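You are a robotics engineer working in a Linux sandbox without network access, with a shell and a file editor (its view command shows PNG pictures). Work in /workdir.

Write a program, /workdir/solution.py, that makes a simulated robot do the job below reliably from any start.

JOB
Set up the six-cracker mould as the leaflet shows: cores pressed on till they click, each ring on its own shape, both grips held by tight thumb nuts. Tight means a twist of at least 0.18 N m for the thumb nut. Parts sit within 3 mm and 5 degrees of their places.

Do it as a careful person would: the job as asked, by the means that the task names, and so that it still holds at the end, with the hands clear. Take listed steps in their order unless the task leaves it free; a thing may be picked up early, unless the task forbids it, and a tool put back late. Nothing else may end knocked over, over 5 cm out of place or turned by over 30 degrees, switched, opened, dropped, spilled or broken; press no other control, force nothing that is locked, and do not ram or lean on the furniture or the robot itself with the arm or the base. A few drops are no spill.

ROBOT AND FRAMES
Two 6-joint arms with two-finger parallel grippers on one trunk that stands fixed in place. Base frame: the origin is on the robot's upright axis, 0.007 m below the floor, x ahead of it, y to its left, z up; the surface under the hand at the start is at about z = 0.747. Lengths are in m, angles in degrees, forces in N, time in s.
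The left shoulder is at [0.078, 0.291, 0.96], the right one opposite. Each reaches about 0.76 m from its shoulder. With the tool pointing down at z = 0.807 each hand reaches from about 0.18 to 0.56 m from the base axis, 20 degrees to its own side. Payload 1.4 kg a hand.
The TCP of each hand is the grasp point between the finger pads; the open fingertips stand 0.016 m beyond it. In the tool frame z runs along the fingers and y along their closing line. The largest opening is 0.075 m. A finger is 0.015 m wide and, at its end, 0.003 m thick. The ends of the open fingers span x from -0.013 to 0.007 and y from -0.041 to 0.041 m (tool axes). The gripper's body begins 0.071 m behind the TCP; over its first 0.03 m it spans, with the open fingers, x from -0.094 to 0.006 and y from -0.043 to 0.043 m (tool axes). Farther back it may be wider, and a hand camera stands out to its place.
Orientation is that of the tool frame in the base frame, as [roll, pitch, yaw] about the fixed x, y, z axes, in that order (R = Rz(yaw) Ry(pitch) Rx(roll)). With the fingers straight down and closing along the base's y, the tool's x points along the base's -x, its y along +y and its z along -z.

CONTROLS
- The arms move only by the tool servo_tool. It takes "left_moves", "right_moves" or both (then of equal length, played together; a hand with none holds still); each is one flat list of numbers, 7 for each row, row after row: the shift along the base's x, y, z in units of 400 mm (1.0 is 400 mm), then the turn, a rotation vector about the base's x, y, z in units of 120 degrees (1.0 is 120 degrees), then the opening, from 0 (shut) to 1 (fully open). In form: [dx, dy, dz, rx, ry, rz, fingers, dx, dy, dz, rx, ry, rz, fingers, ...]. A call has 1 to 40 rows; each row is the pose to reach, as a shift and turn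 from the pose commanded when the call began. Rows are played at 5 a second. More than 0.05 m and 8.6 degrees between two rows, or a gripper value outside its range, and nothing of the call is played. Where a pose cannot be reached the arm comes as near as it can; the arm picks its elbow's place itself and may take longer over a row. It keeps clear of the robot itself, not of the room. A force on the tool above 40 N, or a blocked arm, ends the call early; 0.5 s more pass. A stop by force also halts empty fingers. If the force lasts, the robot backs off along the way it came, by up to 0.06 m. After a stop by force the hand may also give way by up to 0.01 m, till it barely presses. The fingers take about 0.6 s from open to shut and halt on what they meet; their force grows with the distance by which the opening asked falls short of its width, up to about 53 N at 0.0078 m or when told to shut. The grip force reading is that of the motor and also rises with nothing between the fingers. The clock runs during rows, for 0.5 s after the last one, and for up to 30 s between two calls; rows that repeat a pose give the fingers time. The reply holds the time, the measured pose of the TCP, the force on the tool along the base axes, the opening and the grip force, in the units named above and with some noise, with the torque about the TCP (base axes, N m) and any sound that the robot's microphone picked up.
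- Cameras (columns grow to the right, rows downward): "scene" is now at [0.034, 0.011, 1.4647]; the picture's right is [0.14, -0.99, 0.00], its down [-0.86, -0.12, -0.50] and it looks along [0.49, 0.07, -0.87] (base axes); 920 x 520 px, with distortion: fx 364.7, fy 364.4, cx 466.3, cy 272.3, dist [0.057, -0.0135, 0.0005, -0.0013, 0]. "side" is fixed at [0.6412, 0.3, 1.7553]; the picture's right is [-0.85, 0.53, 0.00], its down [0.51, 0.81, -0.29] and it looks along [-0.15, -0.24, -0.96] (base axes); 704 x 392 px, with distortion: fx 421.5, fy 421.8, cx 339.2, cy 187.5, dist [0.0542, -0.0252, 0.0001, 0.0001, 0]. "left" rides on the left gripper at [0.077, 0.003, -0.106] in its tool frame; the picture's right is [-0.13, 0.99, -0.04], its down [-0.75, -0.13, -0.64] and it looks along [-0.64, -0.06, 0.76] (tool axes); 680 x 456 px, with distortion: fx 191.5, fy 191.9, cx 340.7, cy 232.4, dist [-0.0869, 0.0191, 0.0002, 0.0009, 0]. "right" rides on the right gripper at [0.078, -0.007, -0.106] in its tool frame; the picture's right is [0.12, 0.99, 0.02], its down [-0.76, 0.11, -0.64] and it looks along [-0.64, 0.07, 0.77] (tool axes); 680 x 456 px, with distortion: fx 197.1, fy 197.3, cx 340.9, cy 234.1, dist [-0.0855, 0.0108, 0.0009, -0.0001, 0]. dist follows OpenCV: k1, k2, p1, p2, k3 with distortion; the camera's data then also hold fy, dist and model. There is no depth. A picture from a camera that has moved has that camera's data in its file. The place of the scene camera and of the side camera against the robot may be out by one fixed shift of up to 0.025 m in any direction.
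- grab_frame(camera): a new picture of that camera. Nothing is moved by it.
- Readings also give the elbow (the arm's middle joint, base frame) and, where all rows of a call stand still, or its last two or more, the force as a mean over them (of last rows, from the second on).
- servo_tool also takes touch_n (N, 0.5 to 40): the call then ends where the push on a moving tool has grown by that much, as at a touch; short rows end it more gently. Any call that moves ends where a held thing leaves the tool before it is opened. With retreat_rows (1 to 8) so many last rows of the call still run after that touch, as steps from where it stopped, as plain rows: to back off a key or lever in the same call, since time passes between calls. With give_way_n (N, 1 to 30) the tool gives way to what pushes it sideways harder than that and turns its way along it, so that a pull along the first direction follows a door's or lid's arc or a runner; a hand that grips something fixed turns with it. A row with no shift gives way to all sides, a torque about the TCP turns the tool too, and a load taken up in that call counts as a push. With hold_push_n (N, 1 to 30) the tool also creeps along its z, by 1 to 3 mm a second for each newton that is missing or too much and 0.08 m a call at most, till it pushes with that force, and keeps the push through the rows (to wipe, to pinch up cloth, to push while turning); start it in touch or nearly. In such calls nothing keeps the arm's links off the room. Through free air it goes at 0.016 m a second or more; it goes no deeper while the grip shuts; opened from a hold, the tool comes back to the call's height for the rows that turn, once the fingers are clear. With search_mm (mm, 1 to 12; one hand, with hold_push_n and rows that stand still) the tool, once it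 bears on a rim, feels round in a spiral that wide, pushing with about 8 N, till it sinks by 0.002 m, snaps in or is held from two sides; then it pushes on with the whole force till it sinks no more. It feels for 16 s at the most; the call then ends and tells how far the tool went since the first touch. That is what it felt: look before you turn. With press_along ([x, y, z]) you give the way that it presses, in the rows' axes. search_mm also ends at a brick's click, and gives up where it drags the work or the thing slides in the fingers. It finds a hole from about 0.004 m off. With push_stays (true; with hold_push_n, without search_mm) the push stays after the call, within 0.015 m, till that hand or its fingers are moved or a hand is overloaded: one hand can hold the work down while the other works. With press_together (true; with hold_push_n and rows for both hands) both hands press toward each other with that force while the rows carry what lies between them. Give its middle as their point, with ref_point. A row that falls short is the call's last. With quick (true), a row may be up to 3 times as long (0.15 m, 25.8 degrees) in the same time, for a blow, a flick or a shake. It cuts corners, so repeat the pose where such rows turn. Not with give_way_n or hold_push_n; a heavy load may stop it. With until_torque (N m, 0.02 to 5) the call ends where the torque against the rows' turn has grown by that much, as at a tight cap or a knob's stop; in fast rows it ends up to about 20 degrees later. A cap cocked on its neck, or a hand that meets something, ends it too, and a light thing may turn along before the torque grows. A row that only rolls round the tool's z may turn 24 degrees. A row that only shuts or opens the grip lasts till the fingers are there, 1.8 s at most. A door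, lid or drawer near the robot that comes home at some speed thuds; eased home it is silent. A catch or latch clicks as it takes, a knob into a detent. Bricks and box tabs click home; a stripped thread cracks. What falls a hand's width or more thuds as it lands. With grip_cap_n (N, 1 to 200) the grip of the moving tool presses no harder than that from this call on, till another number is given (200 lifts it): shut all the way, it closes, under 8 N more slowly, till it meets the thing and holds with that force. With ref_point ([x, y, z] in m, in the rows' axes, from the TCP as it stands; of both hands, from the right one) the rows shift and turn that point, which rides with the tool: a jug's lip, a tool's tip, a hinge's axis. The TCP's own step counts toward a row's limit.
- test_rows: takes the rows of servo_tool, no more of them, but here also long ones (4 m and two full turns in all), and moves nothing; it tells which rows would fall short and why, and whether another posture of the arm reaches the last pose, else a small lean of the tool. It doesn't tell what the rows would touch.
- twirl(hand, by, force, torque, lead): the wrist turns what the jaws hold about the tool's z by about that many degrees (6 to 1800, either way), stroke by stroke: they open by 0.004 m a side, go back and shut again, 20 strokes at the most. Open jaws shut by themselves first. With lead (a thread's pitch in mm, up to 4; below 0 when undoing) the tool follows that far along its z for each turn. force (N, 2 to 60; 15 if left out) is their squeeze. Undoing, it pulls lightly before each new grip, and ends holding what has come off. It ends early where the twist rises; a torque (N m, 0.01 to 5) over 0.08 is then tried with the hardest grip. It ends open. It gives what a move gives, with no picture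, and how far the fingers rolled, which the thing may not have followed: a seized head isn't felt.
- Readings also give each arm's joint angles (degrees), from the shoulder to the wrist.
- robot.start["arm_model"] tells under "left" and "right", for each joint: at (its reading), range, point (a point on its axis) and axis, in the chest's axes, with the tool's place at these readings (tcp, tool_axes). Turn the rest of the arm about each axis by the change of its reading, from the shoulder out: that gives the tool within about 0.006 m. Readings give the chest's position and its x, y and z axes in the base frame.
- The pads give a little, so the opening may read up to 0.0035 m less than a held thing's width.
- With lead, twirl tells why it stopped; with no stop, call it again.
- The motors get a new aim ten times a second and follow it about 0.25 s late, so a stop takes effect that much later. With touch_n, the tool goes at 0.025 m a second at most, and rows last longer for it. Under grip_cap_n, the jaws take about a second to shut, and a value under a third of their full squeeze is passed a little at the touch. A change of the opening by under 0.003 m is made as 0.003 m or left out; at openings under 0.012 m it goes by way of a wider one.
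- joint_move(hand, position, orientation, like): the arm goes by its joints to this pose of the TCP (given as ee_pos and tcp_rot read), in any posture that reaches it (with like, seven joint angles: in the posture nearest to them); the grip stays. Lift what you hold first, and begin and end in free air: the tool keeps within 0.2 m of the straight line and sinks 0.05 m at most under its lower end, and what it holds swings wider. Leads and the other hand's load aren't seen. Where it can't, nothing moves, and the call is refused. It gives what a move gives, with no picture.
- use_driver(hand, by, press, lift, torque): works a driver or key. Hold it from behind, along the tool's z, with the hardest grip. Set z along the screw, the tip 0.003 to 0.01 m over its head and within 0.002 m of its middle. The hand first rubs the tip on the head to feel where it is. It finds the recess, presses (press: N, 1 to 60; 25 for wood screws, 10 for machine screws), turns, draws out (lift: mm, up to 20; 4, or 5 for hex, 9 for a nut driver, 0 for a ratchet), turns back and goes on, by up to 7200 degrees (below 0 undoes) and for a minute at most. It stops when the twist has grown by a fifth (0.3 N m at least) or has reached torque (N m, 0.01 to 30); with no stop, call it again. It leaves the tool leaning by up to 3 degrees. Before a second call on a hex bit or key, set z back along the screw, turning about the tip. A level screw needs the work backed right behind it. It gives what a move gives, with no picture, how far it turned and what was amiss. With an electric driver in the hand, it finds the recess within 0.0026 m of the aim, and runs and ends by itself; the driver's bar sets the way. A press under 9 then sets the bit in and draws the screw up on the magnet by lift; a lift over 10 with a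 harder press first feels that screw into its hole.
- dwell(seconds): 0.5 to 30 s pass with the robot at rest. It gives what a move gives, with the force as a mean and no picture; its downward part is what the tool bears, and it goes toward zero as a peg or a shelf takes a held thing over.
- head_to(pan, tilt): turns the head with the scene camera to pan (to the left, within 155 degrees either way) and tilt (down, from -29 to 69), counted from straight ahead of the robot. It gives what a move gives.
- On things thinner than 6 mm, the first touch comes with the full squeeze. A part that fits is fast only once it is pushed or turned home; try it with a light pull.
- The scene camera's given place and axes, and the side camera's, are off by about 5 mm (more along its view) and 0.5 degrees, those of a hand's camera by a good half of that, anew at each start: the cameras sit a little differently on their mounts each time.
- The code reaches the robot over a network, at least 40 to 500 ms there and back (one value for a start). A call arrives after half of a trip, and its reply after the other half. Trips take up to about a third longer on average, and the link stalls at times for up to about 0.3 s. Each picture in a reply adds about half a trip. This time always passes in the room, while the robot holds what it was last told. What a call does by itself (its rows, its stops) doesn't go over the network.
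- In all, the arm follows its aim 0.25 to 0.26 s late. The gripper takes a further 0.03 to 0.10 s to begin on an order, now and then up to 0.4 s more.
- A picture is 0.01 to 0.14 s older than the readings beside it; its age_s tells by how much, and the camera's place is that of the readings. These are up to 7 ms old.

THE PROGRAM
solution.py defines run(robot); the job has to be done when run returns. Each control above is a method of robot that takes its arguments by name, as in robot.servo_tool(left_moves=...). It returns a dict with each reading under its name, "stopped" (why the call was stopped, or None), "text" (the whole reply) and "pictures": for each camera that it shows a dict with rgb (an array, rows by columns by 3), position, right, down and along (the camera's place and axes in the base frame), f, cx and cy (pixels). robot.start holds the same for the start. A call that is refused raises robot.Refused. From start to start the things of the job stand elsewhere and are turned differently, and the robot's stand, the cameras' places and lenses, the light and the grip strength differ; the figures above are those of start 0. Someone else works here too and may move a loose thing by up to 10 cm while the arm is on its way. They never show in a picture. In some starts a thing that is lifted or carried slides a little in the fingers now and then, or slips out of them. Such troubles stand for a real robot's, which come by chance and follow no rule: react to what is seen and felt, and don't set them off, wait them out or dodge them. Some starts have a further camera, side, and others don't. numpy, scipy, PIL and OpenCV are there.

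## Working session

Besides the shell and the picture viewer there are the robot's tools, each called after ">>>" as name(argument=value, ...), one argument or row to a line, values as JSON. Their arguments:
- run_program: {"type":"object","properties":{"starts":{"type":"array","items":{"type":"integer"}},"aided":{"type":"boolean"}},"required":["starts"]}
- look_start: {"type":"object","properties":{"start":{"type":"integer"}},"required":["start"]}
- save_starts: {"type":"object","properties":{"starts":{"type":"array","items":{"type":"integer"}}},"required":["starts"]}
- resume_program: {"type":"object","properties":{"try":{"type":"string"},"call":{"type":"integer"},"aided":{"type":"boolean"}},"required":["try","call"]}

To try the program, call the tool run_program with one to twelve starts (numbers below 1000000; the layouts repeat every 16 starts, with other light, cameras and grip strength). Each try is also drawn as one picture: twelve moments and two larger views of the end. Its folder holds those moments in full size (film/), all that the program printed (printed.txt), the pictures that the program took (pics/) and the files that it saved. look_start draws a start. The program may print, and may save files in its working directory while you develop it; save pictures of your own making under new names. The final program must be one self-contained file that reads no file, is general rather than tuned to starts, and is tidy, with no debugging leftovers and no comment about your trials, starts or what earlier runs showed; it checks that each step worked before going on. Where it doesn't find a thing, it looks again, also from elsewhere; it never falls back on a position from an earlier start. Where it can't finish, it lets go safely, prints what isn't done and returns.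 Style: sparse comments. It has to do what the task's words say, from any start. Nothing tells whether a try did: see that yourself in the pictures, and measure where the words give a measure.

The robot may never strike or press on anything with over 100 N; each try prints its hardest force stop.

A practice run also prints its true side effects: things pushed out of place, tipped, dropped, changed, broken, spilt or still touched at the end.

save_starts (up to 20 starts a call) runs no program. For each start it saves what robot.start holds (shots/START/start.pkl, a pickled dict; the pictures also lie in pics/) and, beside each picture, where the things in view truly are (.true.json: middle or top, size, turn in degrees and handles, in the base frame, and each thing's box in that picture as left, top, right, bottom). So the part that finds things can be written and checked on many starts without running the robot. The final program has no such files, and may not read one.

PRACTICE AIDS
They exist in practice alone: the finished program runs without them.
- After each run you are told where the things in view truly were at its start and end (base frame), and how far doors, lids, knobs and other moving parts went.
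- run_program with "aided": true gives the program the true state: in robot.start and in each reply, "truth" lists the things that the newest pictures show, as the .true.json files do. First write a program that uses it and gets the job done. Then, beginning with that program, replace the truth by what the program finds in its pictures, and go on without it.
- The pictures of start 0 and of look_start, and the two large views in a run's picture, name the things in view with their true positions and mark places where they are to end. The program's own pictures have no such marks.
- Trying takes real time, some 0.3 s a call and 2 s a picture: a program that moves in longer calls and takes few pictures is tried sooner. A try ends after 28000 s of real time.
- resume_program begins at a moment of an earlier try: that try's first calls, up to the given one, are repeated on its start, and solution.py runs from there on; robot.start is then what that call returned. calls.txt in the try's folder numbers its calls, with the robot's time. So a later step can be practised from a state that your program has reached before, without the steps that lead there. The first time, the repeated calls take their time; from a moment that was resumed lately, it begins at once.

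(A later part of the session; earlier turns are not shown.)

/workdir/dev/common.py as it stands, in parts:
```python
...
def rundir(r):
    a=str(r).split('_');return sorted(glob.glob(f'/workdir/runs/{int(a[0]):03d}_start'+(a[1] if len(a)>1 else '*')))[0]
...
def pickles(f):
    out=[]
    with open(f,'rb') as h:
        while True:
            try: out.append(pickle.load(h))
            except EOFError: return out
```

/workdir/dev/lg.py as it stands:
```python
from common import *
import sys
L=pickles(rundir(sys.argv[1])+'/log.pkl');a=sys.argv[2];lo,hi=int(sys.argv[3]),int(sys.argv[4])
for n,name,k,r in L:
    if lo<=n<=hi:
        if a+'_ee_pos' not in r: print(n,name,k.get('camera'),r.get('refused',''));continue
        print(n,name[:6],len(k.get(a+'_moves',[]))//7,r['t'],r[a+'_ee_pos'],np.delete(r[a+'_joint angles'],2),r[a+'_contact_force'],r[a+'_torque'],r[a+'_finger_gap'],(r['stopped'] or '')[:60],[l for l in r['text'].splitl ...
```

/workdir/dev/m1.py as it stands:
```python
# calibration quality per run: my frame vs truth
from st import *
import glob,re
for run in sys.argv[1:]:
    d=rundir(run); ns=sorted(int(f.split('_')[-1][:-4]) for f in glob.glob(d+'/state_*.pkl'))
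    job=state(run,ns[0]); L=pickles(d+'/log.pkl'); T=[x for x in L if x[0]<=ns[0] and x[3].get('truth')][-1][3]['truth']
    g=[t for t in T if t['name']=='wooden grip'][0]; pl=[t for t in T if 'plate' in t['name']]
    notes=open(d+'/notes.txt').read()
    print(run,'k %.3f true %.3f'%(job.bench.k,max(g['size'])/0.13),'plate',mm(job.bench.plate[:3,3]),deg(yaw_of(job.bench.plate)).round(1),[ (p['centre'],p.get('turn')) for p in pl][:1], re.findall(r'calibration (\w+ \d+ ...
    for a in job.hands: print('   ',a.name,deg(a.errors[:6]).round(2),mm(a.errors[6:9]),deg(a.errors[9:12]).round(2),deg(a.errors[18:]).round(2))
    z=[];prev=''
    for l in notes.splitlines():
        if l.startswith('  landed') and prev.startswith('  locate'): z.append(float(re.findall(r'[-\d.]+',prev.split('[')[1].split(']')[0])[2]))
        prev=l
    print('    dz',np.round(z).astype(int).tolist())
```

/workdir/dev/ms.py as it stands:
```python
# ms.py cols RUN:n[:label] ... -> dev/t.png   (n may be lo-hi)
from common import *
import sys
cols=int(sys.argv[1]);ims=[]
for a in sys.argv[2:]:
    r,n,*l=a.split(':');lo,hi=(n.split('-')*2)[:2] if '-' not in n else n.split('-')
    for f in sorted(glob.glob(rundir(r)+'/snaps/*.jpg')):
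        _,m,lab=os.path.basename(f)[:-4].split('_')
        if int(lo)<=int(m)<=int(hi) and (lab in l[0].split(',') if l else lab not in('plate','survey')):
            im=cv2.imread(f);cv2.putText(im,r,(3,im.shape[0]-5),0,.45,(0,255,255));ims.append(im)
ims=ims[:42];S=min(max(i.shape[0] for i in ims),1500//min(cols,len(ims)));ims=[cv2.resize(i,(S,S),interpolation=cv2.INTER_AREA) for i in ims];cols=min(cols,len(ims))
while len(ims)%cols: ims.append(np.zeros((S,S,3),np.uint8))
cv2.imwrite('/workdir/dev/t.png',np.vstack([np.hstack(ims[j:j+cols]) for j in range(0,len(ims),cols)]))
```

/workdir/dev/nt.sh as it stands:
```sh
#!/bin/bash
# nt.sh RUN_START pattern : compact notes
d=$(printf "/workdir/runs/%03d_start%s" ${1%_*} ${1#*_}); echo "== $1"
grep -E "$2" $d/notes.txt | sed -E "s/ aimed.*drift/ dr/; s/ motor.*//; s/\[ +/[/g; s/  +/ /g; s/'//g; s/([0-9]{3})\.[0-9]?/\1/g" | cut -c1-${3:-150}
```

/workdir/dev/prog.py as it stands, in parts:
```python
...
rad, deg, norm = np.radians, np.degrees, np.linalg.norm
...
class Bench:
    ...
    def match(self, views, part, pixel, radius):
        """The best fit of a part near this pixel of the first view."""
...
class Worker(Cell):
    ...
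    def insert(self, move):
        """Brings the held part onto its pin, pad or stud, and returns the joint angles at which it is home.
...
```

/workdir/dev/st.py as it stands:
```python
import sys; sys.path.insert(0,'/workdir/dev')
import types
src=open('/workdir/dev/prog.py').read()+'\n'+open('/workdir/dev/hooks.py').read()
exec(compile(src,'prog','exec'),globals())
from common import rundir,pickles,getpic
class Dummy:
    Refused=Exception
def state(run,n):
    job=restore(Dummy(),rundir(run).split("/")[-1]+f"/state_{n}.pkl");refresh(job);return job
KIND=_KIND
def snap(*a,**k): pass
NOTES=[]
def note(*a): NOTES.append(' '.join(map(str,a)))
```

View /workdir/dev/t.png

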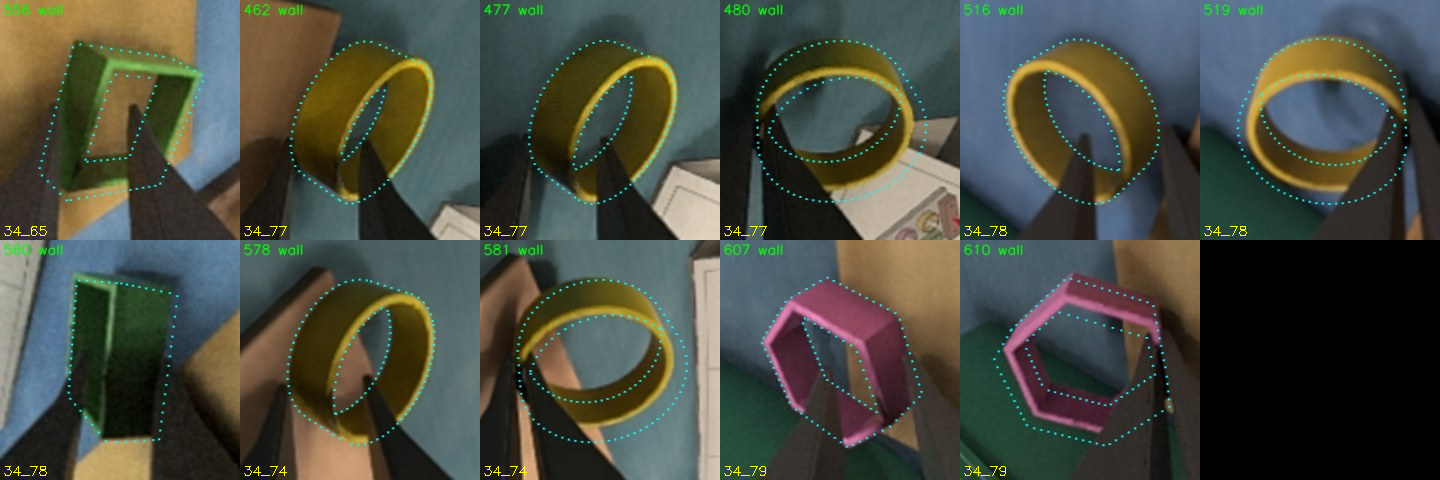

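```bash
cd /workdir && cat > dev/tr.py <<'E'
# tr.py RUN names lo hi : true poses that changed between pictures
from common import *
import sys
L=pickles(rundir(sys.argv[1])+'/log.pkl'); names=sys.argv[2].split(','); lo,hi=(int(sys.argv[3]),int(sys.argv[4])) if len(sys.argv)>3 else (0,1e9);seen=[]
for n,name,k,r in L:
    if n<=hi and r.get('truth') and name in('grab_frame','start'):
        new=[t for t in r['truth'] if any(x in t['name'] for x in names) and not any(np.abs(np.array(t['centre'])-s['centre']).max()<.0015 and abs(t['tilt']-s['tilt'])<3 for s in seen)];seen+=new
        if n>=lo and new: print(n,*[f"{t['name'][:3]} {(np.array(t['centre'])*1e3).round().astype(int)} y{t['yaw']:.0f} t{t['tilt']}" for t in new])
E
python3 dev/lg.py 34_65 right 553 564; python3 dev/tr.py 34_65 ring 550 620;  python3 dev/lg.py 34_77 right 461 469; python3 dev/tr.py 34_77 ring 455 482; python3 dev/lg.py 34_78 right 557 566; python3 dev/tr.py 34_78 ring 550 580; python3 dev/lg.py 34_79 left 606 611
```

```text
553 grab_frame right 
554 servo_ 4 980.7 [0.7306, -0.1544, 0.8265] [  9.7  70.2  44.7  23.3  94.  103.8] [-2.0, 0.0, 1.2] [-0.03, -0.01, -0.03] 0.0228  []
555 servo_ 5 982.5 [0.7199, -0.157, 0.7822] [  9.6  74.3  43.7  24.6  94.1 104. ] [0.2, -0.6, 1.7] [0.03, 0.06, 0.08] 0.0228  []
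556 grab_frame right 
557 servo_ 3 984.4 [0.7171, -0.159, 0.775] [  9.5  73.6  47.3  21.3  94.  104. ] [7.2, 1.4, 1.2] [-0.07, 0.1, -0.04] 0.0228  []
558 servo_ 3 986.6 [0.7129, -0.1596, 0.77] [  9.5  73.4  48.1  21.8  93.9 104.1] [-1.0, -0.5, 1.0] [0.01, -0.02, 0.03] 0.0  []
559 dwell 0 987.9 [0.7129, -0.1597, 0.77] [  9.5  73.4  48.1  21.8  93.9 104.1] [0.1, 0.0, 0.5] [0.0, -0.04, 0.01] 0.0  []
560 dwell 0 989.2 [0.7129, -0.1597, 0.77] [  9.5  73.4  48.1  21.8  93.9 104.1] [-0.3, 0.6, 1.1] [0.0, -0.01, -0.01] 0.0  []
561 servo_ 2 990.4 [0.7122, -0.1595, 0.7701] [  9.5  73.4  48.   22.1  93.9 104.1] [-3.7, -0.5, 0.5] [0.0, 0.0, 0.03] 0.0  []
562 servo_ 3 992.2 [0.7163, -0.1595, 0.7755] [  9.4  73.4  47.4  21.8  94.  104.1] [2.0, -0.1, -0.2] [0.04, -0.07, -0.02] 0.0211  []
563 servo_ 4 993.8 [0.7142, -0.1613, 0.8082] [  8.2  70.4  45.8  26.6  89.8 101.6] [-6.0, -0.1, -0.7] [-0.02, -0.03, -0.07] 0.0211  []
564 servo_ 19 998.5 [0.3538, -0.3001, 1.1279] [ -0.1 -15.5  89.9  64.6  90.    0.3] [0.3, 1.9, 2.0] [-0.03, 0.02, 0.0] 0.0211  []
565 squ [ 732 -151  768] y-65 t90
461 servo_ 5 862.9 [0.6645, -0.0311, 0.7932] [ 22.   68.3  53.   21.   96.9 100.4] [-9.7, -5.0, 3.8] [0.0, -0.02, 0.03] 0.0232  []
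462 grab_frame right 
463 servo_ 3 865.2 [0.6629, -0.0324, 0.7875] [ 21.9  67.9  55.4  18.5  96.8 100.3] [2.4, 0.9, 1.7] [-0.01, 0.1, 0.0] 0.0232  []
464 servo_ 3 867.4 [0.66, -0.0328, 0.7849] [ 21.9  67.8  56.   18.8  96.6 100.5] [-1.8, -0.3, 0.3] [0.05, -0.03, 0.02] 0.0  []
465 dwell 0 868.8 [0.66, -0.0328, 0.7849] [ 21.9  67.8  56.   18.8  96.6 100.5] [-0.1, -0.6, 0.2] [0.05, 0.0, 0.0] 0.0  []
466 dwell 0 870.3 [0.66, -0.0328, 0.7849] [ 21.9  67.8  56.   18.8  96.6 100.5] [-1.3, -0.4, 0.0] [0.08, -0.03, 0.01] 0.0  []
467 servo_ 2 871.8 [0.6585, -0.0349, 0.7816] [ 21.8  67.8  56.5  18.6  96.5 100.5] [-10.4, -3.9, 1.1] [-0.01, -0.1, 0.02] 0.0  []
468 servo_ 3 873.6 [0.6619, -0.0329, 0.7872] [ 21.8  67.7  55.8  18.6  96.6 100.6] [-1.1, -0.8, -0.2] [-0.01, -0.05, -0.04] 0.021  []
469 servo_ 4 875.4 [0.6613, -0.0338, 0.8189] [20.7 65.3 53.2 23.9 92.4 98.3] [6.9, 5.0, -1.4] [-0.02, 0.0, -0.05] 0.021  []
471 rou [735 -53 756] y-96 t0
480 rou [731 -56 774] y-95 t44
482 rou [728 -53 795] y-93 t42
557 grab_frame right 
558 servo_ 4 856.4 [0.7765, -0.1464, 0.7962] [   9.7   81.3   45.    -7.8   65.1 -104. ] [-1.1, -0.5, 2.3] [0.01, 0.05, 0.04] 0.0232  []
559 servo_ 6 858.2 [0.7633, -0.146, 0.7479] [  10.    85.1   45.5   -8.2   65.8 -103.8] [6.4, -0.1, -0.3] [-0.06, 0.08, 0.05] 0.0232  []
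560 grab_frame right 
561 servo_ 3 859.6 [0.7657, -0.145, 0.7466] [  10.1   86.2   44.5   -9.5   65.8 -103.9] [-6.9, -1.5, 3.8] [0.0, 0.09, 0.0] 0.0232  []
562 servo_ 3 861.5 [0.7664, -0.1442, 0.7472] [  10.1   86.4   43.9   -9.1   65.8 -104. ] [-4.2, -0.1, 2.3] [-0.01, -0.13, 0.0] 0.0  []
563 dwell 0 862.6 [0.7664, -0.1442, 0.7472] [  10.1   86.4   43.9   -9.1   65.8 -104. ] [-4.3, -0.9, 2.8] [-0.03, -0.11, -0.01] 0.0  []
564 dwell 0 863.7 [0.7664, -0.1442, 0.7472] [  10.1   86.4   43.9   -9.1   65.8 -104. ] [-3.3, -1.4, 3.2] [-0.04, -0.12, 0.05] 0.0  []
565 servo_ 2 864.7 [0.7661, -0.1447, 0.7467] [  10.1   86.4   44.    -9.1   65.8 -104. ] [0.2, 0.3, 0.7] [0.02, 0.0, 0.05] 0.0  []
566 servo_ 3 866.2 [0.7662, -0.1452, 0.7467] [  10.    86.4   44.    -9.1   65.8 -104.1] [1.0, 0.6, -1.0] [-0.01, 0.02, 0.03] 0.021  []
569 squ [ 809 -115  742] y-63 t0
606 servo_ 5 896.4 [0.7326, 0.275, 0.7825] [  0.2  73.1  46.   23.2  97.1 102.5] [2.7, -0.1, 1.5] [0.0, 0.1, 0.0] 0.023  []
607 grab_frame left 
608 servo_ 3 897.9 [0.7295, 0.2758, 0.7741] [  0.2  72.8  48.6  20.9  97.  102.5] [9.0, -0.7, -0.2] [0.08, 0.07, -0.02] 0.023  []
609 servo_ 3 900.3 [0.7303, 0.2763, 0.7736] [  0.1  72.8  49.   20.1  97.  102.6] [2.8, 0.4, 0.0] [0.01, -0.03, -0.03] 0.0021  []
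610 grab_frame left 
611 servo_ 4 901.8 [0.7271, 0.2757, 0.7975] [ -0.8  70.5  47.6  24.6  93.5 100.7] [-3.9, -0.7, -0.7] [0.01, -0.12, 0.1] 0.0021  []
```

```bash
cd /workdir && bash dev/nt.sh 34_71 '.' 170 | grep -B9 "a pose is out of reach" | head -24; echo ......; bash dev/nt.sh 34_71 '.' 150 | grep -B14 -A10 "left the tool" | head -40; echo ......;  bash dev/nt.sh 34_79 '.' 150 | grep -B8 -A5 "left the tool"
```

```text
 locate core [3.1 1.5 -3.1] tilt 0 merit 0.25
 landed [0.2 0.5 -0.3] opening 38.3
 held [-1.9 0.1 -1.6] [0. -0.1 0. ] merit 0.42 gap -1.7
 held [0. -0. -0.1] [-0. -0. -0.] merit 0.47 gap -1.7
 plate seen [4.1 8.3 1.4 -3.9 -3.1 18.4]
 held [-0. 0. 0.1] [0. -0.3 -0. ] merit 0.52 gap -1.7
 peck 249 core [-2.4 -3.4 10.5] dr [0. 0.] moved [2.2 3.1]
 held [-0. 0.1 0.2] [0. 0. 0.] merit 0.55 gap -1.7
 peck 253 core [-2.6 -2. 10. ] dr [-0. -0.1] moved [1.6 1.2]
TROUBLE 254 a pose is out of reach [advance, <genexpr>, deliver, put_in, insert, land, solve]
--
 plate seen [4.5 9.3 3.3 -2.7 -6.4 18.9]
 held [-0. 0.1 0.1] [0. -0.1 0. ] merit 0.47 gap -1.7
 peck 362 core [-0.7 -1.5 9.8] dr [0. 0.] moved [0.4 1.4]
 held [0. -0. 0.1] [0. -0.3 -0. ] merit 0.45 gap -1.7
 peck 366 core [-0.6 -1.9 9.9] dr [-0.1 -0. ] moved [0.8 1.2]
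 held [-0. 0. 0.1] [0. -0.2 0. ] merit 0.49 gap -1.7
 peck 370 core [-1. -0.9 9.9] dr [-0.1 -0.3] moved [0.9 0.2]
 held [0. 0. 0.3] [0. -0.1 -0. ] merit 0.55 gap -1.7
 peck 374 core [-10. -1.8 -0. ] dr [-0.1 -0.6] moved [2.8 2. ]
TROUBLE 375 a pose is out of reach [advance, <genexpr>, deliver, put_in, insert, land, solve]
......
 stroke 811 2463 [-0.3 -1.1 -0.9] twist 0.16 
 grip 815 [-0.5 -2.1 -1.8] 25.0 twist -0.05
 stroke 816 2615 [-0.8 -1.8 -3.8] twist 0.26 
 twists [0. 0.05 0.14 0.23 0.37] 0.06 []
 confirm 828 left nut [-0.1 0.5 -3.1] tilt 0.9 merit 0.49
plate [-0.2 -0. 0. 0. 0. 1.7] 0.84
STATE 831 6 6 2 1
MOVE 831 nut [434 -195 752] tilt 0 cost 0.0 (right, 25, 15, right nut, [603, -105, 803], 21, 25)
 align 1 [-1.5 1.5 0. ]
 locate nut [-0. 0. -0.] tilt 0 merit 0.86
 locate nut [2.7 1.3 -3.5] tilt 0 merit 0.61
 landed [-3.2 -0.9 2.6] opening 46.5
 locate nut [-0.3 -0.2 0.3] tilt 0 merit 0.58
 landed [0.6 0.4 0. ] opening 46.5
TROUBLE 841 stopped in row 5 (right hand): the held thing left the tool; the commanded pose is now the measured one [advance, <genexpr>, deliver, take
plate [0. 0. 0. 0. 0. 0.] 0.83
STATE 850 6 6 2 1
MOVE 850 nut [444 -224 752] tilt 0 cost 0.0 (right, 25, 7, right nut, [603, -105, 803], 21, 25)
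 align 1 [-1.5 -3. 0. ]
 locate nut [-0. -0. -0.] tilt 0 merit 0.79
 locate nut [6. 2. -7.8] tilt 0 merit 0.79
 landed [-6.8 -1.4 7.9] opening 46.5
 locate nut [-0.9 -0.3 1.2] tilt 0 merit 0.53
 landed [0.6 0.6 2.9] opening 46.5
 held [-1.6 0.1 -0.7] [-0. -0.2 0. ] merit 0.66 gap -2.2
......
 grip 913 [0.4 -0.8 0.5] 24.8 twist -0.01
 stroke 914 1573 [0.2 -4.8 -1.3] twist 0.04 
 grip 919 [0.3 1.2 -1. ] 25.1 twist -0.05
 stroke 920 1686 [0.7 -5.7 -2.8] twist 0.08 
 grip 924 [0.2 1.9 -1.4] 25.1 twist -0.04
 stroke 925 1799 [1.1 -6.1 -2.7] twist 0.09 
 grip 929 [0.3 1.7 -1.1] 24.4 twist -0.03
 stroke 930 1884 [-3.1 0.2 -4.6] twist -0.02 stopped in row 14 
TROUBLE 939 stopped in row 2 (right hand): the held thing left the tool; the commanded pose is now the measured one [advance, tighten, twist_tight, se
plate [-0.7 -0.1 0. 0. 0. -5.4] 0.78
STATE 948 6 6 2 0
tighten right nut right 45.0 [79. -47.]
 grip 952 [1. -0.6 -3.5] 24.4 twist 0.01
 stroke 953 126 [-2.9 -0.9 -5.8] twist 0.27 
```

```bash
cd /workdir && bash dev/nt.sh 34_71 '.' 150 | awk '/MOVE 850/{p=1} p' | sed -n 7,36p; python3 dev/tr.py 34_71 nut 830 957; python3 dev/tr.py 34_71 core,ring 230 400;python3 dev/ms.py 7 34_71:830-905
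```

```text
 landed [0.6 0.6 2.9] opening 46.5
 held [-1.6 0.1 -0.7] [-0. -0.2 0. ] merit 0.66 gap -2.2
 held [-0.3 -0.1 -4.3] [0. -0.8 0. ] merit 0.60 gap -2.2
 plate seen [3.9 5.7 1.4 0.5 -6.5 16.7]
 held [-0.4 -0. -4.3] [0. -0.6 0. ] merit 0.52 gap -2.2
 peck 867 nut [-1.4 -1.4 3.5] dr [0. 0.] moved [-0.8 0.7]
 confirm 871 right nut [-0.3 0.1 -6.2] tilt 0.5 merit 0.39
plate [-0.1 0.1 0. 0. 0. 0.3] 0.83
snap failed need at least one array to concatenate
STATE 874 6 6 2 1
tighten right nut right 40.0 [83. -43.]
 confirm 882 right nut [-0.2 0.2 3.3] tilt 0.2 merit 0.15
TROUBLE 882 the right nut has left its place [advance, tighten, confirm]
plate [0.2 -0.1 0. -0. 0. 1.8] 0.84
audit 886 MISSED nut [0.123, 0.107, 0.054] t180; EXTRA nut [0.357 -0.309 0.743]
STATE 887 6 6 2 1
MOVE 887 nut [357 -309 743] tilt 0 cost 0.3 (right, 25, 73, right nut, [604, -105, 803], 21, 25)
 align 1 [0. 0. 0.]
TROUBLE 889 a nut is not where it was seen [advance, <genexpr>, deliver, take, locate]
plate [0. -0. 0. -0. 0. 0.2] 0.83
audit 896 MISSED nut [0.123, 0.107, 0.054] t180; EXTRA nut [0.359 -0.344 0.743]
STATE 897 6 6 2 1
MOVE 897 nut [359 -344 743] tilt 0 cost 0.3 (right, 25, 60, right nut, [604, -105, 803], 21, 25)
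 align 1 [0. 0. 0.]
TROUBLE 899 a nut is not where it was seen [advance, <genexpr>, deliver, take, locate]
plate [-0.1 -0. 0. -0. 0. -1.1] 0.83
snap failed need at least one array to concatenate
audit 906 MISSED nut [0.123, 0.107, 0.054] t180
STATE 907 6 6 2 1
snap failed need at least one array to concatenate
849 thu [ 446 -229  752] y-65 t180
861 thu [ 442 -229  788] y-63 t177
864 thu [ 595 -116  809] y-49 t179
867 thu [ 600 -113  800] y-49 t180
871 thu [ 596 -114  795] y-52 t141
882 thu [123 107  53] y146 t179
230 squ [ 586 -198  755] y-132 t0 six [ 490 -261  755] y-145 t0 squ [ 744 -210  755] y14 t0 mou [366 203 754] y-43 t90 mou [558 -45 781] y-37 t0 mou [549  34 781] y-144 t0 mou [541 112 781] y-63 t0
243 mou [ 499 -166  794] y-15 t3
246 mou [630 -46 798] y-20 t0
249 mou [637 -40 791] y-20 t0
253 mou [635 -39 791] y-21 t0
260 mou [ 500 -176  802] y-52 t2
270 mou [ 501 -180  758] y-55 t0
283 mou [361 203 794] y-36 t87
285 mou [390 208 794] y-150 t6
292 mou [399 208 758] y-148 t0
302 mou [395 206 798] y-151 t2
305 mou [623 121 801] y-126 t0
308 mou [621 121 782] y-126 t1
336 mou [513 229 793] y-100 t88
338 mou [393 224 804] y-149 t11
345 mou [392 223 758] y-149 t0
356 mou [388 223 792] y-144 t3
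359 mou [630 -47 795] y175 t1
374 mou [628 -42 781] y175 t1
381 mou [ 653 -174  813] y-156 t6
391 mou [ 653 -176  758] y-159 t0
```

View /workdir/dev/t.png

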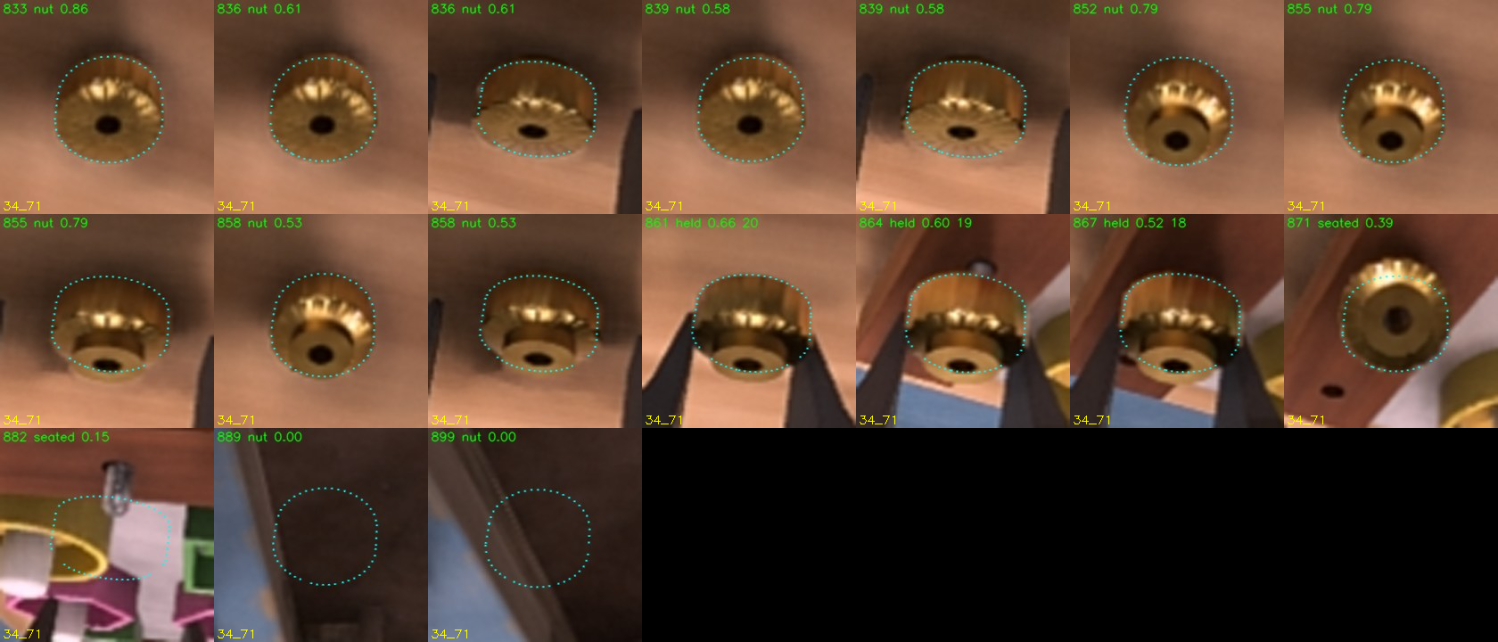

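```bash
cd /workdir && python3 dev/lg.py 34_71 right 838 843;  python3 dev/lg.py 34_71 right 877 880; cat > /tmp/q.py <<'E'
import sys;sys.path.insert(0,'/workdir/dev')
from common import *
for d in sorted(glob.glob('/workdir/runs/0[23]*')):
    if not os.path.exists(d+'/log.pkl'): continue
    L=pickles(d+'/log.pkl')
    for i,(n,name,k,r) in enumerate(L):
        t=r.get('text','')
        if 'left the tool' in t or 'thud' in t or 'slid' in t:
            a='left' if 'left_moves' in k else 'right';p=[x for x in L[:i] if a+'_finger_gap' in x[3]][-1][3]
            print(d[-11:],n,len(k.get(a+'_moves',[]))//7,p[a+'_finger_gap'],p[a+'_gripper_force'],[l[:70] for l in t.splitlines() if 'left the' in l or 'heard' in l or 'slid' in l])
E
python3 /tmp/q.py; for r in runs/03[134]_*; do echo -n "${r##*/}: "; grep "^  held" $r/notes.txt | sed 's/\[ */[/g' | awk -F'[][]' '{split($2,a," "); split($4,b," "); if (prev==NR-1 && 0) next; if (a[1]^2+a[3]^2>25 || b[2]^2>16) printf "(%s %s %s) ",a[1],a[3],b[2]}'; echo; done | cut -c1-200
```

```text
838 servo_ 7 1500.4 [0.4365, -0.1865, 0.7713] [ 16.2  28.2 125.2  -4.2  89.1   1.6] [2.4, 0.5, 1.5] [-0.03, 0.11, -0.03] 0.0458  []
839 grab_frame right 
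840 servo_ 3 1502.3 [0.4365, -0.1866, 0.7711] [ 16.4  28.2 125.3  -4.4  89.5   1.6] [1.1, 0.2, 1.9] [0.04, -0.01, 0.03] 0.025  []
841 servo_ 5 1504.3 [0.4346, -0.1883, 0.8078] [ 15.   22.7 121.8   6.6  85.8  -1.1] [-0.8, 0.8, -1.6] [-0.05, -0.05, -0.02] 0.0 stopped in row 5 (right hand): the held thing left the tool; []
842 dwell 0 1505.5 [0.4343, -0.1879, 0.8072] [ 15.1  22.8 121.8   6.5  85.9  -1. ] [0.2, 1.0, -0.4] [-0.02, -0.05, -0.02] 0.0  []
843 dwell 0 1506.7 [0.4343, -0.1879, 0.8072] [ 15.1  22.8 121.8   6.5  85.9  -1. ] [-0.4, 1.0, -0.3] [0.01, -0.02, 0.01] 0.0  []
877 servo_ 6 1557.4 [0.6102, -0.092, 0.8155] [ 13.8  67.8  41.5  48.2  52.6 -61.5] [0.3, -0.3, 1.8] [0.03, 0.03, 0.07] 0.0403  []
878 servo_ 3 1559.7 [0.6103, -0.0911, 0.8101] [ 14.   68.4  41.5  47.7  52.7 -61.3] [-6.6, -1.2, -0.7] [0.1, 0.06, 0.01] 0.0086  []
879 servo_ 2 1560.9 [0.6106, -0.0914, 0.8104] [ 13.9  68.2  41.9  47.4  52.8 -61.3] [6.3, 1.3, 1.1] [-0.12, 0.05, -0.02] 0.0086  []
880 servo_ 3 1562.4 [0.6088, -0.0916, 0.8101] [ 13.9  68.1  42.1  47.6  52.5 -61.1] [6.4, 1.1, 0.5] [-0.05, 0.04, -0.01] 0.0294  []
031_start12 955 5 0.0234 59.5 ['stopped in row 5 (right hand): the held thing left the tool; the comma']
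033_start43 934 19 0.0237 34.4 ['stopped in row 14 (right hand): the held thing left the tool; the comm']
033_start47 647 22 0.002 27.4 ['stopped in row 4 (left hand): the held thing left the tool; the comman']
034_start64 73 7 0.0304 0.0 ['heard: thud, thud']
034_start71 841 5 0.025 54.0 ['stopped in row 5 (right hand): the held thing left the tool; the comma']
034_start71 881 4 0.0294 0.1 ['heard: thud, thud']
034_start77 690 19 0.026 32.3 ['stopped in row 15 (right hand): the held thing left the tool; the comm']
034_start79 939 2 0.0242 53.9 ['stopped in row 2 (right hand): the held thing left the tool; the comma']
031_start1: 
031_start11: 
031_start12: 
031_start2: 
031_start4: 
031_start5: 
031_start6: 
031_start8: 
033_start33: 
033_start34: 
033_start35: 
033_start37: 
033_start40: 
033_start43: 
033_start46: 
033_start47: 
034_start64: 
034_start65: 
034_start66: 
034_start67: 
034_start68: 
034_start71: (-0.2 2.3 -5.6) 
034_start72: (-0.7 -5.1 4.2) 
034_start73: 
034_start74: (-0.5 -4.8 7.) 
034_start77: 
034_start78: (0.1 -3.8 7.8) 
034_start79: 
```

```bash
cd /workdir && cat > /tmp/q.py <<'E'
import sys,re;sys.path.insert(0,'/workdir/dev')
from common import *
for d in sorted(glob.glob('/workdir/runs/03[134]*')):
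    prev='';out=[];kind='';nuts=[]
    for l in open(d+'/notes.txt'):
        if l.startswith('MOVE'): kind=l.split()[2];n=l.split()[1]
        m=re.match(r'  held \[(.*?)\] \[(.*?)\].*gap (\S+)',l)
        if m:
            a=np.array(m[1].split(),float);b=np.array(m[2].split(),float)
            if prev.startswith('  landed'):
                if kind=='nut': nuts.append(prev.split('[')[1].split(']')[0].split()[::2]+[m[3]])
            elif kind!='nut' and not prev.startswith('  wall') and (np.linalg.norm(a)>1.5 or abs(b[1])>2.5): out.append(f'{n}{kind[:2]}({a[0]},{a[2]},{b[1]})')
        prev=l
    print(d[-11:],' '.join(out)[:150],'| nuts',' '.join('/'.join(x) for x in nuts))
E
python3 /tmp/q.py; bash dev/nt.sh 31_12 '.' 150 | grep -B6 "left the tool"; python3 dev/tr.py 31_12 nut 900 1000; python3 dev/lg.py 31_12 right 953 956
```

```text
/031_start1  | nuts 
031_start11 91co(-0.2,-1.6,0.1) 290co(0.3,2.7,0.2) | nuts -0.1/-0.5/-1.5 -0.5/-1.3/-1.3 -0.2/-0.3/-1.3 -1.7/1.5/-1.9 0.3/-0.3/-1.9 -1.9/1.3/-1.3 -0.5/-0.8/-1.3 -0.4/0.2/-1.3 -2.1/1.7/-1.5 -0.1/-0.5/-1.5 0./1.3/-1.9 -0.9/1.7/-1.5 0.6/-0.6/-1.3 -1.4/-0.3/-1.3 -0./0.6/-1.5 0.3/-0.4/-1.5 -0.1/0.5/-1.7 -0.4/0.3/-1.3 -1.8/0.9/-1.3 -1.7/-0.3/-1.9 -1.2/-1.4/-1.7 0.1/-0./-1.7 -0.9/1./-1.9 -1.3/-0.3/-1.7 -0.5/-1.3/-1.5 -0.8/-0.8/-1.3 -2./1.1/-1.3 -1.5/1.2/-1.5 -1.3/0.4/-1.5 -1.3/-0.8/-1.3 1.2/-0.4/-1.5 0./1.1/-1.3 0.7/0.4/-1.3 -1.1/-1.1/-1.5 0.2/0.7/-1.3 -0.8/1./-1.7 -0.4/1.3/-1.7 -1./-0.3/-1.9 -0.8/-0.3/-1.5 -1.3/-0.5/-1.3 -0./-0.5/-1.3 -1.6/1.3/-1.5 -0.8/0./-1.9 -0.5/-0.7/-1.7 0.3/0.8/-1.3 0.6/0.9/-1.3 -0.4/1.5/-1.3 -0.1/1./-1.3 -1.4/1.5/-1.3 -1.9/2./-1.3
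031_start12 351co(0.2,1.8,-0.3) | nuts 0.7/-1.2/-1.9 0.2/0.5/-1.9 -1.5/-0.5/-1.7 0.7/0.5/-1.7 -1./-1./-1.7 -1./0.6/-1.9 -1.2/-1.4/-1.9 -1.7/1./-1.9 -1./-0.1/-1.7 -1.6/2.1/-1.5 -1.5/1./-1.7 -0./-0.9/-1.7 -0.6/2./-1.9 -2.1/1./-1.3 -0.8/0.4/-1.5 2.1/-1.8/-1.3 -1.3/1.2/-1.9 -1./1.8/-1.9 0.5/0.8/-1.3 -0.5/1.3/-1.5 -0.4/-0.1/-2.1 1.1/1.7/-1.3 -2./0.6/-1.3 -0.4/0.4/-1.3 -1./0.3/-1.3 -2.5/0./-1.9 -0./-0./-1.9 1.3/3.2/-2.1 0.6/0.8/-1.9 0.7/1.1/-2.1 0.1/0.5/-1.3 1.6/-0.6/-1.3 -0.3/0.4/-1.3 -0.7/-0./-1.5 0.8/1.9/-1.7 -0.9/0.5/-1.3 0.1/-0.7/-1.3 0.7/1.4/-1.3 -2.1/1.3/-1.3 -1.6/1.4/-1.3 -0./0.5/-1.3 -1.4/2.2/-1.7 -1./2.5/-1.7
/031_start2  | nuts 
/031_start4  | nuts -0.1/0.1/-1.9 0.3/0.1/-1.8 0.8/-1./-1.4 -0.3/0.3/-1.7
/031_start5 72co(-0.2,-2.4,-0.0) 322co(-0.1,-1.5,0.1) 389co(0.2,3.4,0.3) 389co(-0.1,-3.1,0.3) | nuts 0.9/0.4/-1.2 -0.4/0.6/-1.7
/031_start6 94co(-0.2,-3.4,0.1) 125co(0.0,1.6,-0.3) 371pi(-0.0,-4.7,2.2) | nuts -0.1/-2.7/-1.6 -2.1/1.4/-1.6 1.2/-3./-1.3 -2.6/1.2/-1.3 -1.7/-2.6/-1.3 -1.1/-0.3/-1.3 -1.3/1.5/-1.3 -0.1/-0.4/-1.3 -1.3/1.7/-1.6 -2.1/1.6/-2.0 -0.9/-1.5/-1.6 -1.9/1.1/-2.0 -1.1/-0.9/-2.0 -0.1/0.3/-1.6 -0.8/0.7/-1.6 -0.9/0.2/-1.3 1.7/-2.1/-1.3 0.6/-2.4/-1.3 2.7/-1.5/-1.3 0.8/-0.6/-1.3 0.1/0.2/-1.3 -1./-0./-2.0 -1.4/1.3/-1.6 -0.7/1.3/-1.6 0./-0./-1.6 -0.6/0./-1.6 0.4/-0.6/-1.6 -0.1/0.7/-1.6 -2.4/1.6/-1.6 0.1/1.6/-1.3 0.3/-0.6/-1.3 -0.1/-0.3/-1.3 -0.2/-0.9/-1.3 -2.6/0.5/-1.3 -1.3/2.2/-1.3 1.7/-1.5/-1.3 -1.8/2.3/-1.3 -0.2/-0.1/-1.3 -1./0.1/-1.3 -0.4/0./-1.3 -0.3/0./-1.3 0.1/-1./-1.6 0.9/0.3/-1.3 -1.7/2.4/-1.3 1./0.1/-1.3 1.8/-2.4/-1.3 -0.4/-0.7/-1.3 -1.6/2.2/-1.3 -0.8/1./-1.6 -1.2/-0.3/-1.3 -0.9/1.7/-1.3 -0.6/0.3/-1.3 -0.9/1.3/-1.6 1.7/-1.2/-1.3 -2.3/0.7/-1.6 -0.7/-2./-1.6 -0.7/-0./-1.6 -0./1.9/-1.3 -0.7/1.3/-1.6 0.5/0.8/-1.6 -0.6/-0.8/-1.3
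/031_start8 342co(-0.1,-2.9,-0.2) | nuts 0.5/-1.9/-0.8
033_start33 347co(0.1,1.5,-0.1) | nuts 
033_start34  | nuts -1.1/-1./-1.9 1.4/-0.2/-1.2
033_start35 175co(-0.2,-1.9,0.0) 289co(0.1,2.3,-0.5) | nuts -1.3/0./-1.8
033_start37 63co(-0.2,-3.0,-0.1) 195co(-1.4,-0.6,1.0) | nuts -0.6/-1.4/-1.4 -0.1/-0.3/-1.6 0.1/-0.9/-2.0
033_start40 326co(-0.1,-1.9,-0.1) 326co(0.1,1.8,-0.3) | nuts 0.6/-1.7/-0.3
033_start43 124co(-0.2,-2.6,0.1) 156co(-0.2,-2.4,-0.1) | nuts -0.1/-0.9/-1.9 1.4/0.5/-1.5
033_start46 137co(0.2,2.5,-0.7) | nuts 
033_start47  | nuts 
034_start64  | nuts 
034_start65  | nuts 
034_start66 123co(0.1,1.8,-0.7) | nuts 
034_start67 130co(0.2,2.3,-0.0) 397co(-0.2,-1.8,0.2) 397co(0.1,1.8,-0.0) | nuts 1.5/0.9/-1.9 0.1/1.9/-1.3
034_start68 371co(-0.1,-1.7,-0.6) | nuts -1.6/0.7/-1.1 -1.6/1.2/-1.1
034_start71 325co(0.1,-0.2,2.6) 619gr(-0.2,2.3,-5.6) 640gr(-0.2,-2.6,-0.2) 662gr(-0.8,-4.8,-2.1) 662gr(0.1,-2.9,2.2) | nuts -1./-0.3/-1.2 0.6/2.9/-2.2
034_start72  | nuts 1.5/-0.8/-0.5
034_start73  | nuts 
034_start74 668gr(-0.2,-3.3,-0.4) | nuts -0.9/-0.4/-2.0 -0.9/0.3/-2.0 -0.1/-1./-1.4
034_start77 245co(0.1,1.8,-0.8) | nuts -0.6/2.2/-1.9 0.5/0.9/-1.3
034_start78 243co(0.3,1.9,0.0) 375co(-0.1,-2.0,-0.2) 375co(0.1,1.8,0.2) | nuts 
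034_start79 65co(1.8,-0.1,1.1) | nuts -0.7/-0.4/-1.7 1.4/-0.3/-1.7
 align 1 [0. 3. 0.]
 locate nut [-0. -0. 0.] tilt 0 merit 0.99
 locate nut [1.3 -0.3 -1.9] tilt 0 merit 0.84
 landed [-3.2 0.6 1.2] opening 44.7
 locate nut [-0.9 -0. 1.2] tilt 0 merit 0.86
 landed [-0.4 -0.1 -0.7] opening 44.7
TROUBLE 955 stopped in row 5 (right hand): the held thing left the tool; the commanded pose is now the measured one [advance, deliver, take, rise, ser
936 thu [ 422 -331  794] y72 t3
963 thu [ 404 -356  753] y-150 t180
976 thu [433 136 792] y-108 t3
978 thu [488 114 798] y-88 t3
985 thu [487 113 753] y-85 t0
994 thu [483 113 791] y-87 t3
996 thu [484 114 794] y-69 t4
953 grab_frame right 
954 servo_ 3 1387.3 [0.4269, -0.3289, 0.7607] [ -3.5  32.9 115.8  15.1  95.3  12. ] [0.8, -0.7, 1.9] [0.01, 0.06, 0.02] 0.0234  []
955 servo_ 5 1389.2 [0.424, -0.3311, 0.8016] [ -5.2  27.7 112.2  25.4  91.6   8.9] [0.5, 0.5, -2.0] [-0.05, -0.05, -0.04] 0.0 stopped in row 5 (right hand): the held thing left the tool; []
956 dwell 0 1390.2 [0.4239, -0.3309, 0.8015] [ -5.2  27.7 112.2  25.5  91.7   8.9] [0.2, -0.1, 0.4] [0.02, 0.01, 0.0] 0.0  []
```

```bash
cd /workdir && bash dev/nt.sh 34_71 '^k|slide|short|^plate \[ ?-?[0-9]{2}|MOVE (2[34]|3[458]|4[01])' 150 | head -30; echo ....72; bash dev/nt.sh 34_72 '^k|slide|at plate|TROUBLE|MOVE.*(green|grip)' 140 | head -44
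```

```text
== 34_71
k 1.018 draw 0.045 board [176 298]
slide -45.0 left 45.0 5.8 board [552 38.4]
slide -45.0 right 45.0 5.4 board [552 38.4]
 short [-42.5 -44.5] told [0. 0.]
 short [-13.5 -13.6] told [-42.5 -44.5]
 short [-4.9 -5.4] told [-50.6 -52.7]
MOVE 235 core [497 -162 759 ] tilt 0 cost 0.5 (right, 35, 15, far right core, [635, -33.0, 790], 21, 35)
MOVE 347 core [390 231 759] tilt 0 cost 0.5 (right, 35, 60, far right core, [635, -32.9, 790], 21, 35)
k 1.018 draw 0.000 board [176 298]
....72
== 34_72
k 0.972 draw 0.090 board [166 301]
 at plate [-0.5 -0.6 0.6]
slide -90.0 left 45.0 5.2 board [591 -143]
 at plate [0.3 0.2 0.3]
slide -90.0 right 45.0 5.2 board [591 -143]
MOVE 529 green [572 123 763] tilt 0 cost 9.9 (left, 20, -27, None, [565, 109, 774], 0, 20)
MOVE 544 green [569 109 763] tilt 0 cost 9.9 (left, 20, 0, None, [565, 109, 774], 0, 20)
MOVE 562 green [568 110 763] tilt 0 cost 9.9 (left, 20, 0, None, [565, 109, 774], 0, 20)
MOVE 580 green [566 109 763] tilt 0 cost 9.9 (left, 20, 0, None, [548, 94.6, 774], 0, 20)
MOVE 595 green [553 94.1 763] tilt 0 cost 3.1 (right, 50, 0, None, [511, -368, 772], 0, 50)
TROUBLE 611 a green does not get to its place [advance, <genexpr>, deliver]
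MOVE 680 green [685 -393 763] tilt 0 cost 2.2 (right, 40, -32, near right green ring, [531, -213, 787], -4, 40)
TROUBLE 727 there is no room to take a yellow [advance, <genexpr>, deliver, take, regrasp]
MOVE 732 green [514 -369 763] tilt 0 cost 1.7 (right, 40, 0, far left green ring, [621, -69.0, 787], -4, 40)
MOVE 797 grip [470 -239 763] tilt 0 cost inf False
MOVE 797 grip [486 -58.6 763] tilt 0 cost inf False
MOVE 802 grip [470 -239 763] tilt 0 cost inf False
MOVE 802 grip [486 -58.6 763] tilt 0 cost inf False
 at plate [-0.1 -0.5 -0.1]
slide 30.0 left 45.0 5.2 board [579 -142]
 at plate [-0.3 -0.4 -0.7]
slide 30.0 right 45.0 5.2 board [579 -142]
MOVE 823 grip [490 -242 763] tilt 0 cost inf False
MOVE 823 grip [504 -61.7 763] tilt 0 cost inf False
MOVE 828 grip [489 -243 763] tilt 0 cost inf False
MOVE 828 grip [504 -61.6 763] tilt 0 cost inf False
 at plate [0.3 -0.5 -0.1]
TROUBLE 832 the fingers did not close on the plate [advance, free, slide_plate]
MOVE 840 grip [504 -61.5 763] tilt 0 cost inf False
MOVE 840 grip [489 -243 763] tilt 0 cost inf False
MOVE 845 grip [503 -60.5 763] tilt 0 cost inf False
MOVE 845 grip [489 -243 763] tilt 0 cost inf False
 at plate [-0. -1.1 -0.1]
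slide 30.0 left 45.0 5.2 board [598 -144]
 at plate [-0.7 -0.2 -0.6]
slide 30.0 right 45.0 5.2 board [598 -144]
MOVE 866 grip [511 -244 763] tilt 0 cost inf False
MOVE 866 grip [523 -63.1 763] tilt 0 cost 3.8 (right, 25, 86, right grip, [615, -286, 788], -4, 24)
MOVE 890 grip [511 -244 763] tilt 0 cost inf False
MOVE 895 grip [510 -245 763] tilt 0 cost inf False
 at plate [-0.1 -0.6 0.8]
slide 30.0 left 45.0 5.2 board [618 -145]
 at plate [0.7 -0.4 0.7]
```

```bash
cd /workdir && sed -i 's/deg(a.errors\[18:\]).round(2))/deg(a.errors[19:23]).round(2),mm(a.errors[24:27]).round(),deg(a.errors[27:29]).round(1))/; s/print(.    dz.,np.round(z).astype(int).tolist())/print("    dz %.1f +- %.1f"%(np.mean(z),np.std(z))) if z else 0/; s/,\[ (p\[.centre.\].*$/)/' dev/m1.py; python3 dev/m1.py 34_64 34_65 34_67 34_68 34_71 34_72 34_73 34_74 34_77 34_78 34_79 | tr -s ' '
```

```text
34_64 k 0.963 true 0.962 plate [533.1 31.4 779.9] -12.2
 left [-0.01 0.05 0.17 1.52 -1.04 0.09] [0.1 1.8 0.8] [-0.06 -0.2 -0.08] [ 0.02 0.03 0.27 -0.03] [ 5. 8. -0.] [ 0.3 -0.4]
 right [ 0.55 0.09 -0.04 2.07 3.67 0.68] [ 2. -1.4 -6.8] [-0.06 0. -0.28] [ 0.01 -0. 0.29 0.05] [ 2. 9. -0.] [-0.3 -0.2]
 dz -0.7 +- 1.9
34_65 k 0.971 true 0.969 plate [676.9 51.3 763.7] 6.7
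 left [-0.28 0.18 0.19 0.17 -1.06 -5.41] [ 1. 0.4 -3.1] [-0.04 -0.13 -0.08] [ 0.01 0.02 0.27 -0. ] [ 2. -1. 0.] [ 0.2 -0. ]
 right [ 1.11 0.22 -0.12 2.26 4.09 -2.74] [-2.1 0.5 -1.6] [ 0.13 -0.03 -0.09] [ 0.01 0. 0.26 -0.01] [ 9. 3. -1.] [ 0.2 -0. ]
 dz 0.1 +- 1.9
34_67 k 0.924 true 0.923 plate [599.4 59. 774.3] 7.3
 left [-0.25 0.17 -0. 1.65 -1.89 -1.12] [ 2.3 -2.8 -6.3] [ 0.09 -0.24 0.13] [0. 0.01 0.27 0.01] [8. 5. 1.] [0.4 0.1]
 right [0.13 0.07 0.11 3.25 1.1 0. ] [-0.1 1.1 -0.9] [-0.27 -0.37 -0.36] [ 0.01 0.01 0.3 -0.03] [10. 2. -3.] [ 0. -0.3]
 dz -0.9 +- 1.2
34_68 k 0.990 true 0.985 plate [534.4 55.5 780.9] -12.1
 left [-0.97 0.04 -0.14 -0.98 -5.44 -2.29] [-0.5 2. -1.1] [-0.01 -0.03 -0.04] [ 0.01 0.01 0.29 -0. ] [-2. 12. -0.] [ 0.5 -0.3]
 right [-0.93 -0. -0.18 3.67 1.8 4.41] [-1. -0.8 -4.2] [-0.35 0.06 0.02] [0.01 0. 0.31 0.01] [ 7. 10. -3.] [-0.4 -0.1]
 dz -0.9 +- 1.5
34_71 k 1.018 true 1.015 plate [627.6 47. 767. ] 6.4
 left [-0.41 0.07 0.12 0.52 -1.1 -0.33] [ 0.7 0.7 -4.3] [ 0.08 -0.23 0.06] [0.01 0.03 0.28 0.01] [ 2. 7. -2.] [ 0.3 -0.3]
 right [-0.73 0.4 -0.9 5.87 0.32 -2.37] [-0.9 -1.9 0.4] [ 0.05 -0.68 -0.02] [ 0.01 -0.06 0.24 0. ] [14. 6. -2.] [-0.2 0.5]
 dz -0.2 +- 2.2
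34_72 k 0.972 true 0.969 plate [ 663.5 -148.4 775. ] -3.9
 left [-0.16 0.25 0.03 1.91 -0.98 -2.15] [ 0.4 -0.1 -5.1] [0.27 0.09 0.04] [ 0.02 0.02 0.29 -0. ] [ 8. 3. -0.] [ 0.3 -0.1]
 right [ 0.47 0.3 -0.28 -1.77 1.53 0.54] [-1.7 -1. -0.8] [ 0.14 -0.02 0. ] [ 0.01 -0.01 0.27 -0.01] [-10. 0. 1.] [-0.1 0. ]
 dz -0.6 +- 1.2
34_73 k 1.063 true 1.062 plate [632.2 -16.5 765.8] -2.5
 left [-0.21 0.05 0.16 -1.09 -0.52 -0.74] [ 3.9 2. -2. ] [ 0.01 -0.09 -0.03] [0.01 0.03 0.26 0.01] [-2. 4. 2.] [0.2 0.1]
 right [-0. -0.21 -0.02 -1.52 0.15 -0.25] [ 1.3 2.3 -2.6] [-0.01 0.01 0.07] [0.01 0.01 0.29 0.02] [-5. 2. -0.] [-0.1 0. ]
34_74 k 0.969 true 0.962 plate [656.4 -85.6 774.3] -6.1
 left [ 0.06 -0.04 0.1 2.53 1.19 1.04] [ 1.3 -1.3 -3. ] [-0.14 -0.1 -0.09] [0. 0.01 0.27 0. ] [12. 4. -2.] [0.1 0. ]
 right [ 0.5 -0.1 -0.18 3.57 1.56 -0.86] [-1.4 -0.6 -2.5] [-0.02 -0.01 -0.06] [-0.01 -0. 0.28 0.01] [13. 4. -4.] [-0.1 0.1]
 dz -0.3 +- 1.9
34_77 k 1.043 true 1.038 plate [ 557.6 -268.9 781.5] -4.9
 left [-0.32 0.2 0.18 2.32 0.4 -0.38] [-1. -0. -1.5] [-0.12 -0.32 -0. ] [ 0.01 0.02 0.28 -0.02] [ 6. -5. 1.] [ 0.6 -0.4]
 right [-0.13 0.17 0.08 2.46 -1.59 -2.62] [ 1.4 -0.9 -3.7] [-0.31 -0.43 -0.09] [ 0.01 -0.01 0.31 -0.01] [ 9. -6. -1.] [ 0.1 -0.3]
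 dz -0.7 +- 1.4
34_78 k 1.017 true 1.015 plate [659.9 87.9 765.2] 6.8
 left [-0.28 0.17 0.1 -0.37 1.18 5.09] [ 1.1 0.8 -3.4] [ 0.04 -0.41 -0.17] [ 0.01 0.02 0.29 -0.02] [-3. -7. 4.] [0. 0.]
 right [-0.32 0.26 0.69 -6.36 -1.29 1.57] [-2.4 -3.7 0.4] [-0.01 0.17 0.02] [ 0.03 0.04 0.23 -0. ] [-17. -7. 7.] [-0.5 -0.3]
 dz -0.3 +- 1.9
34_79 k 1.006 true 1.008 plate [688.1 -2.6 779.5] 1.7
 left [-0.01 0.12 -0.06 -2.62 0.18 -3.73] [-5.8 -2.2 5.6] [-0.16 -0.06 0.03] [0.01 0.01 0.29 0. ] [-10. -9. 2.] [0. 0.1]
 right [-0.58 0.45 -0.4 3.93 -0.92 -4.41] [ 1.7 0.1 -1.7] [-0.01 -0.12 -0.14] [ 0.02 -0.01 0.31 -0.02] [12. -5. -2.] [-0.3 -0.1]
 dz -1.0 +- 1.7
```

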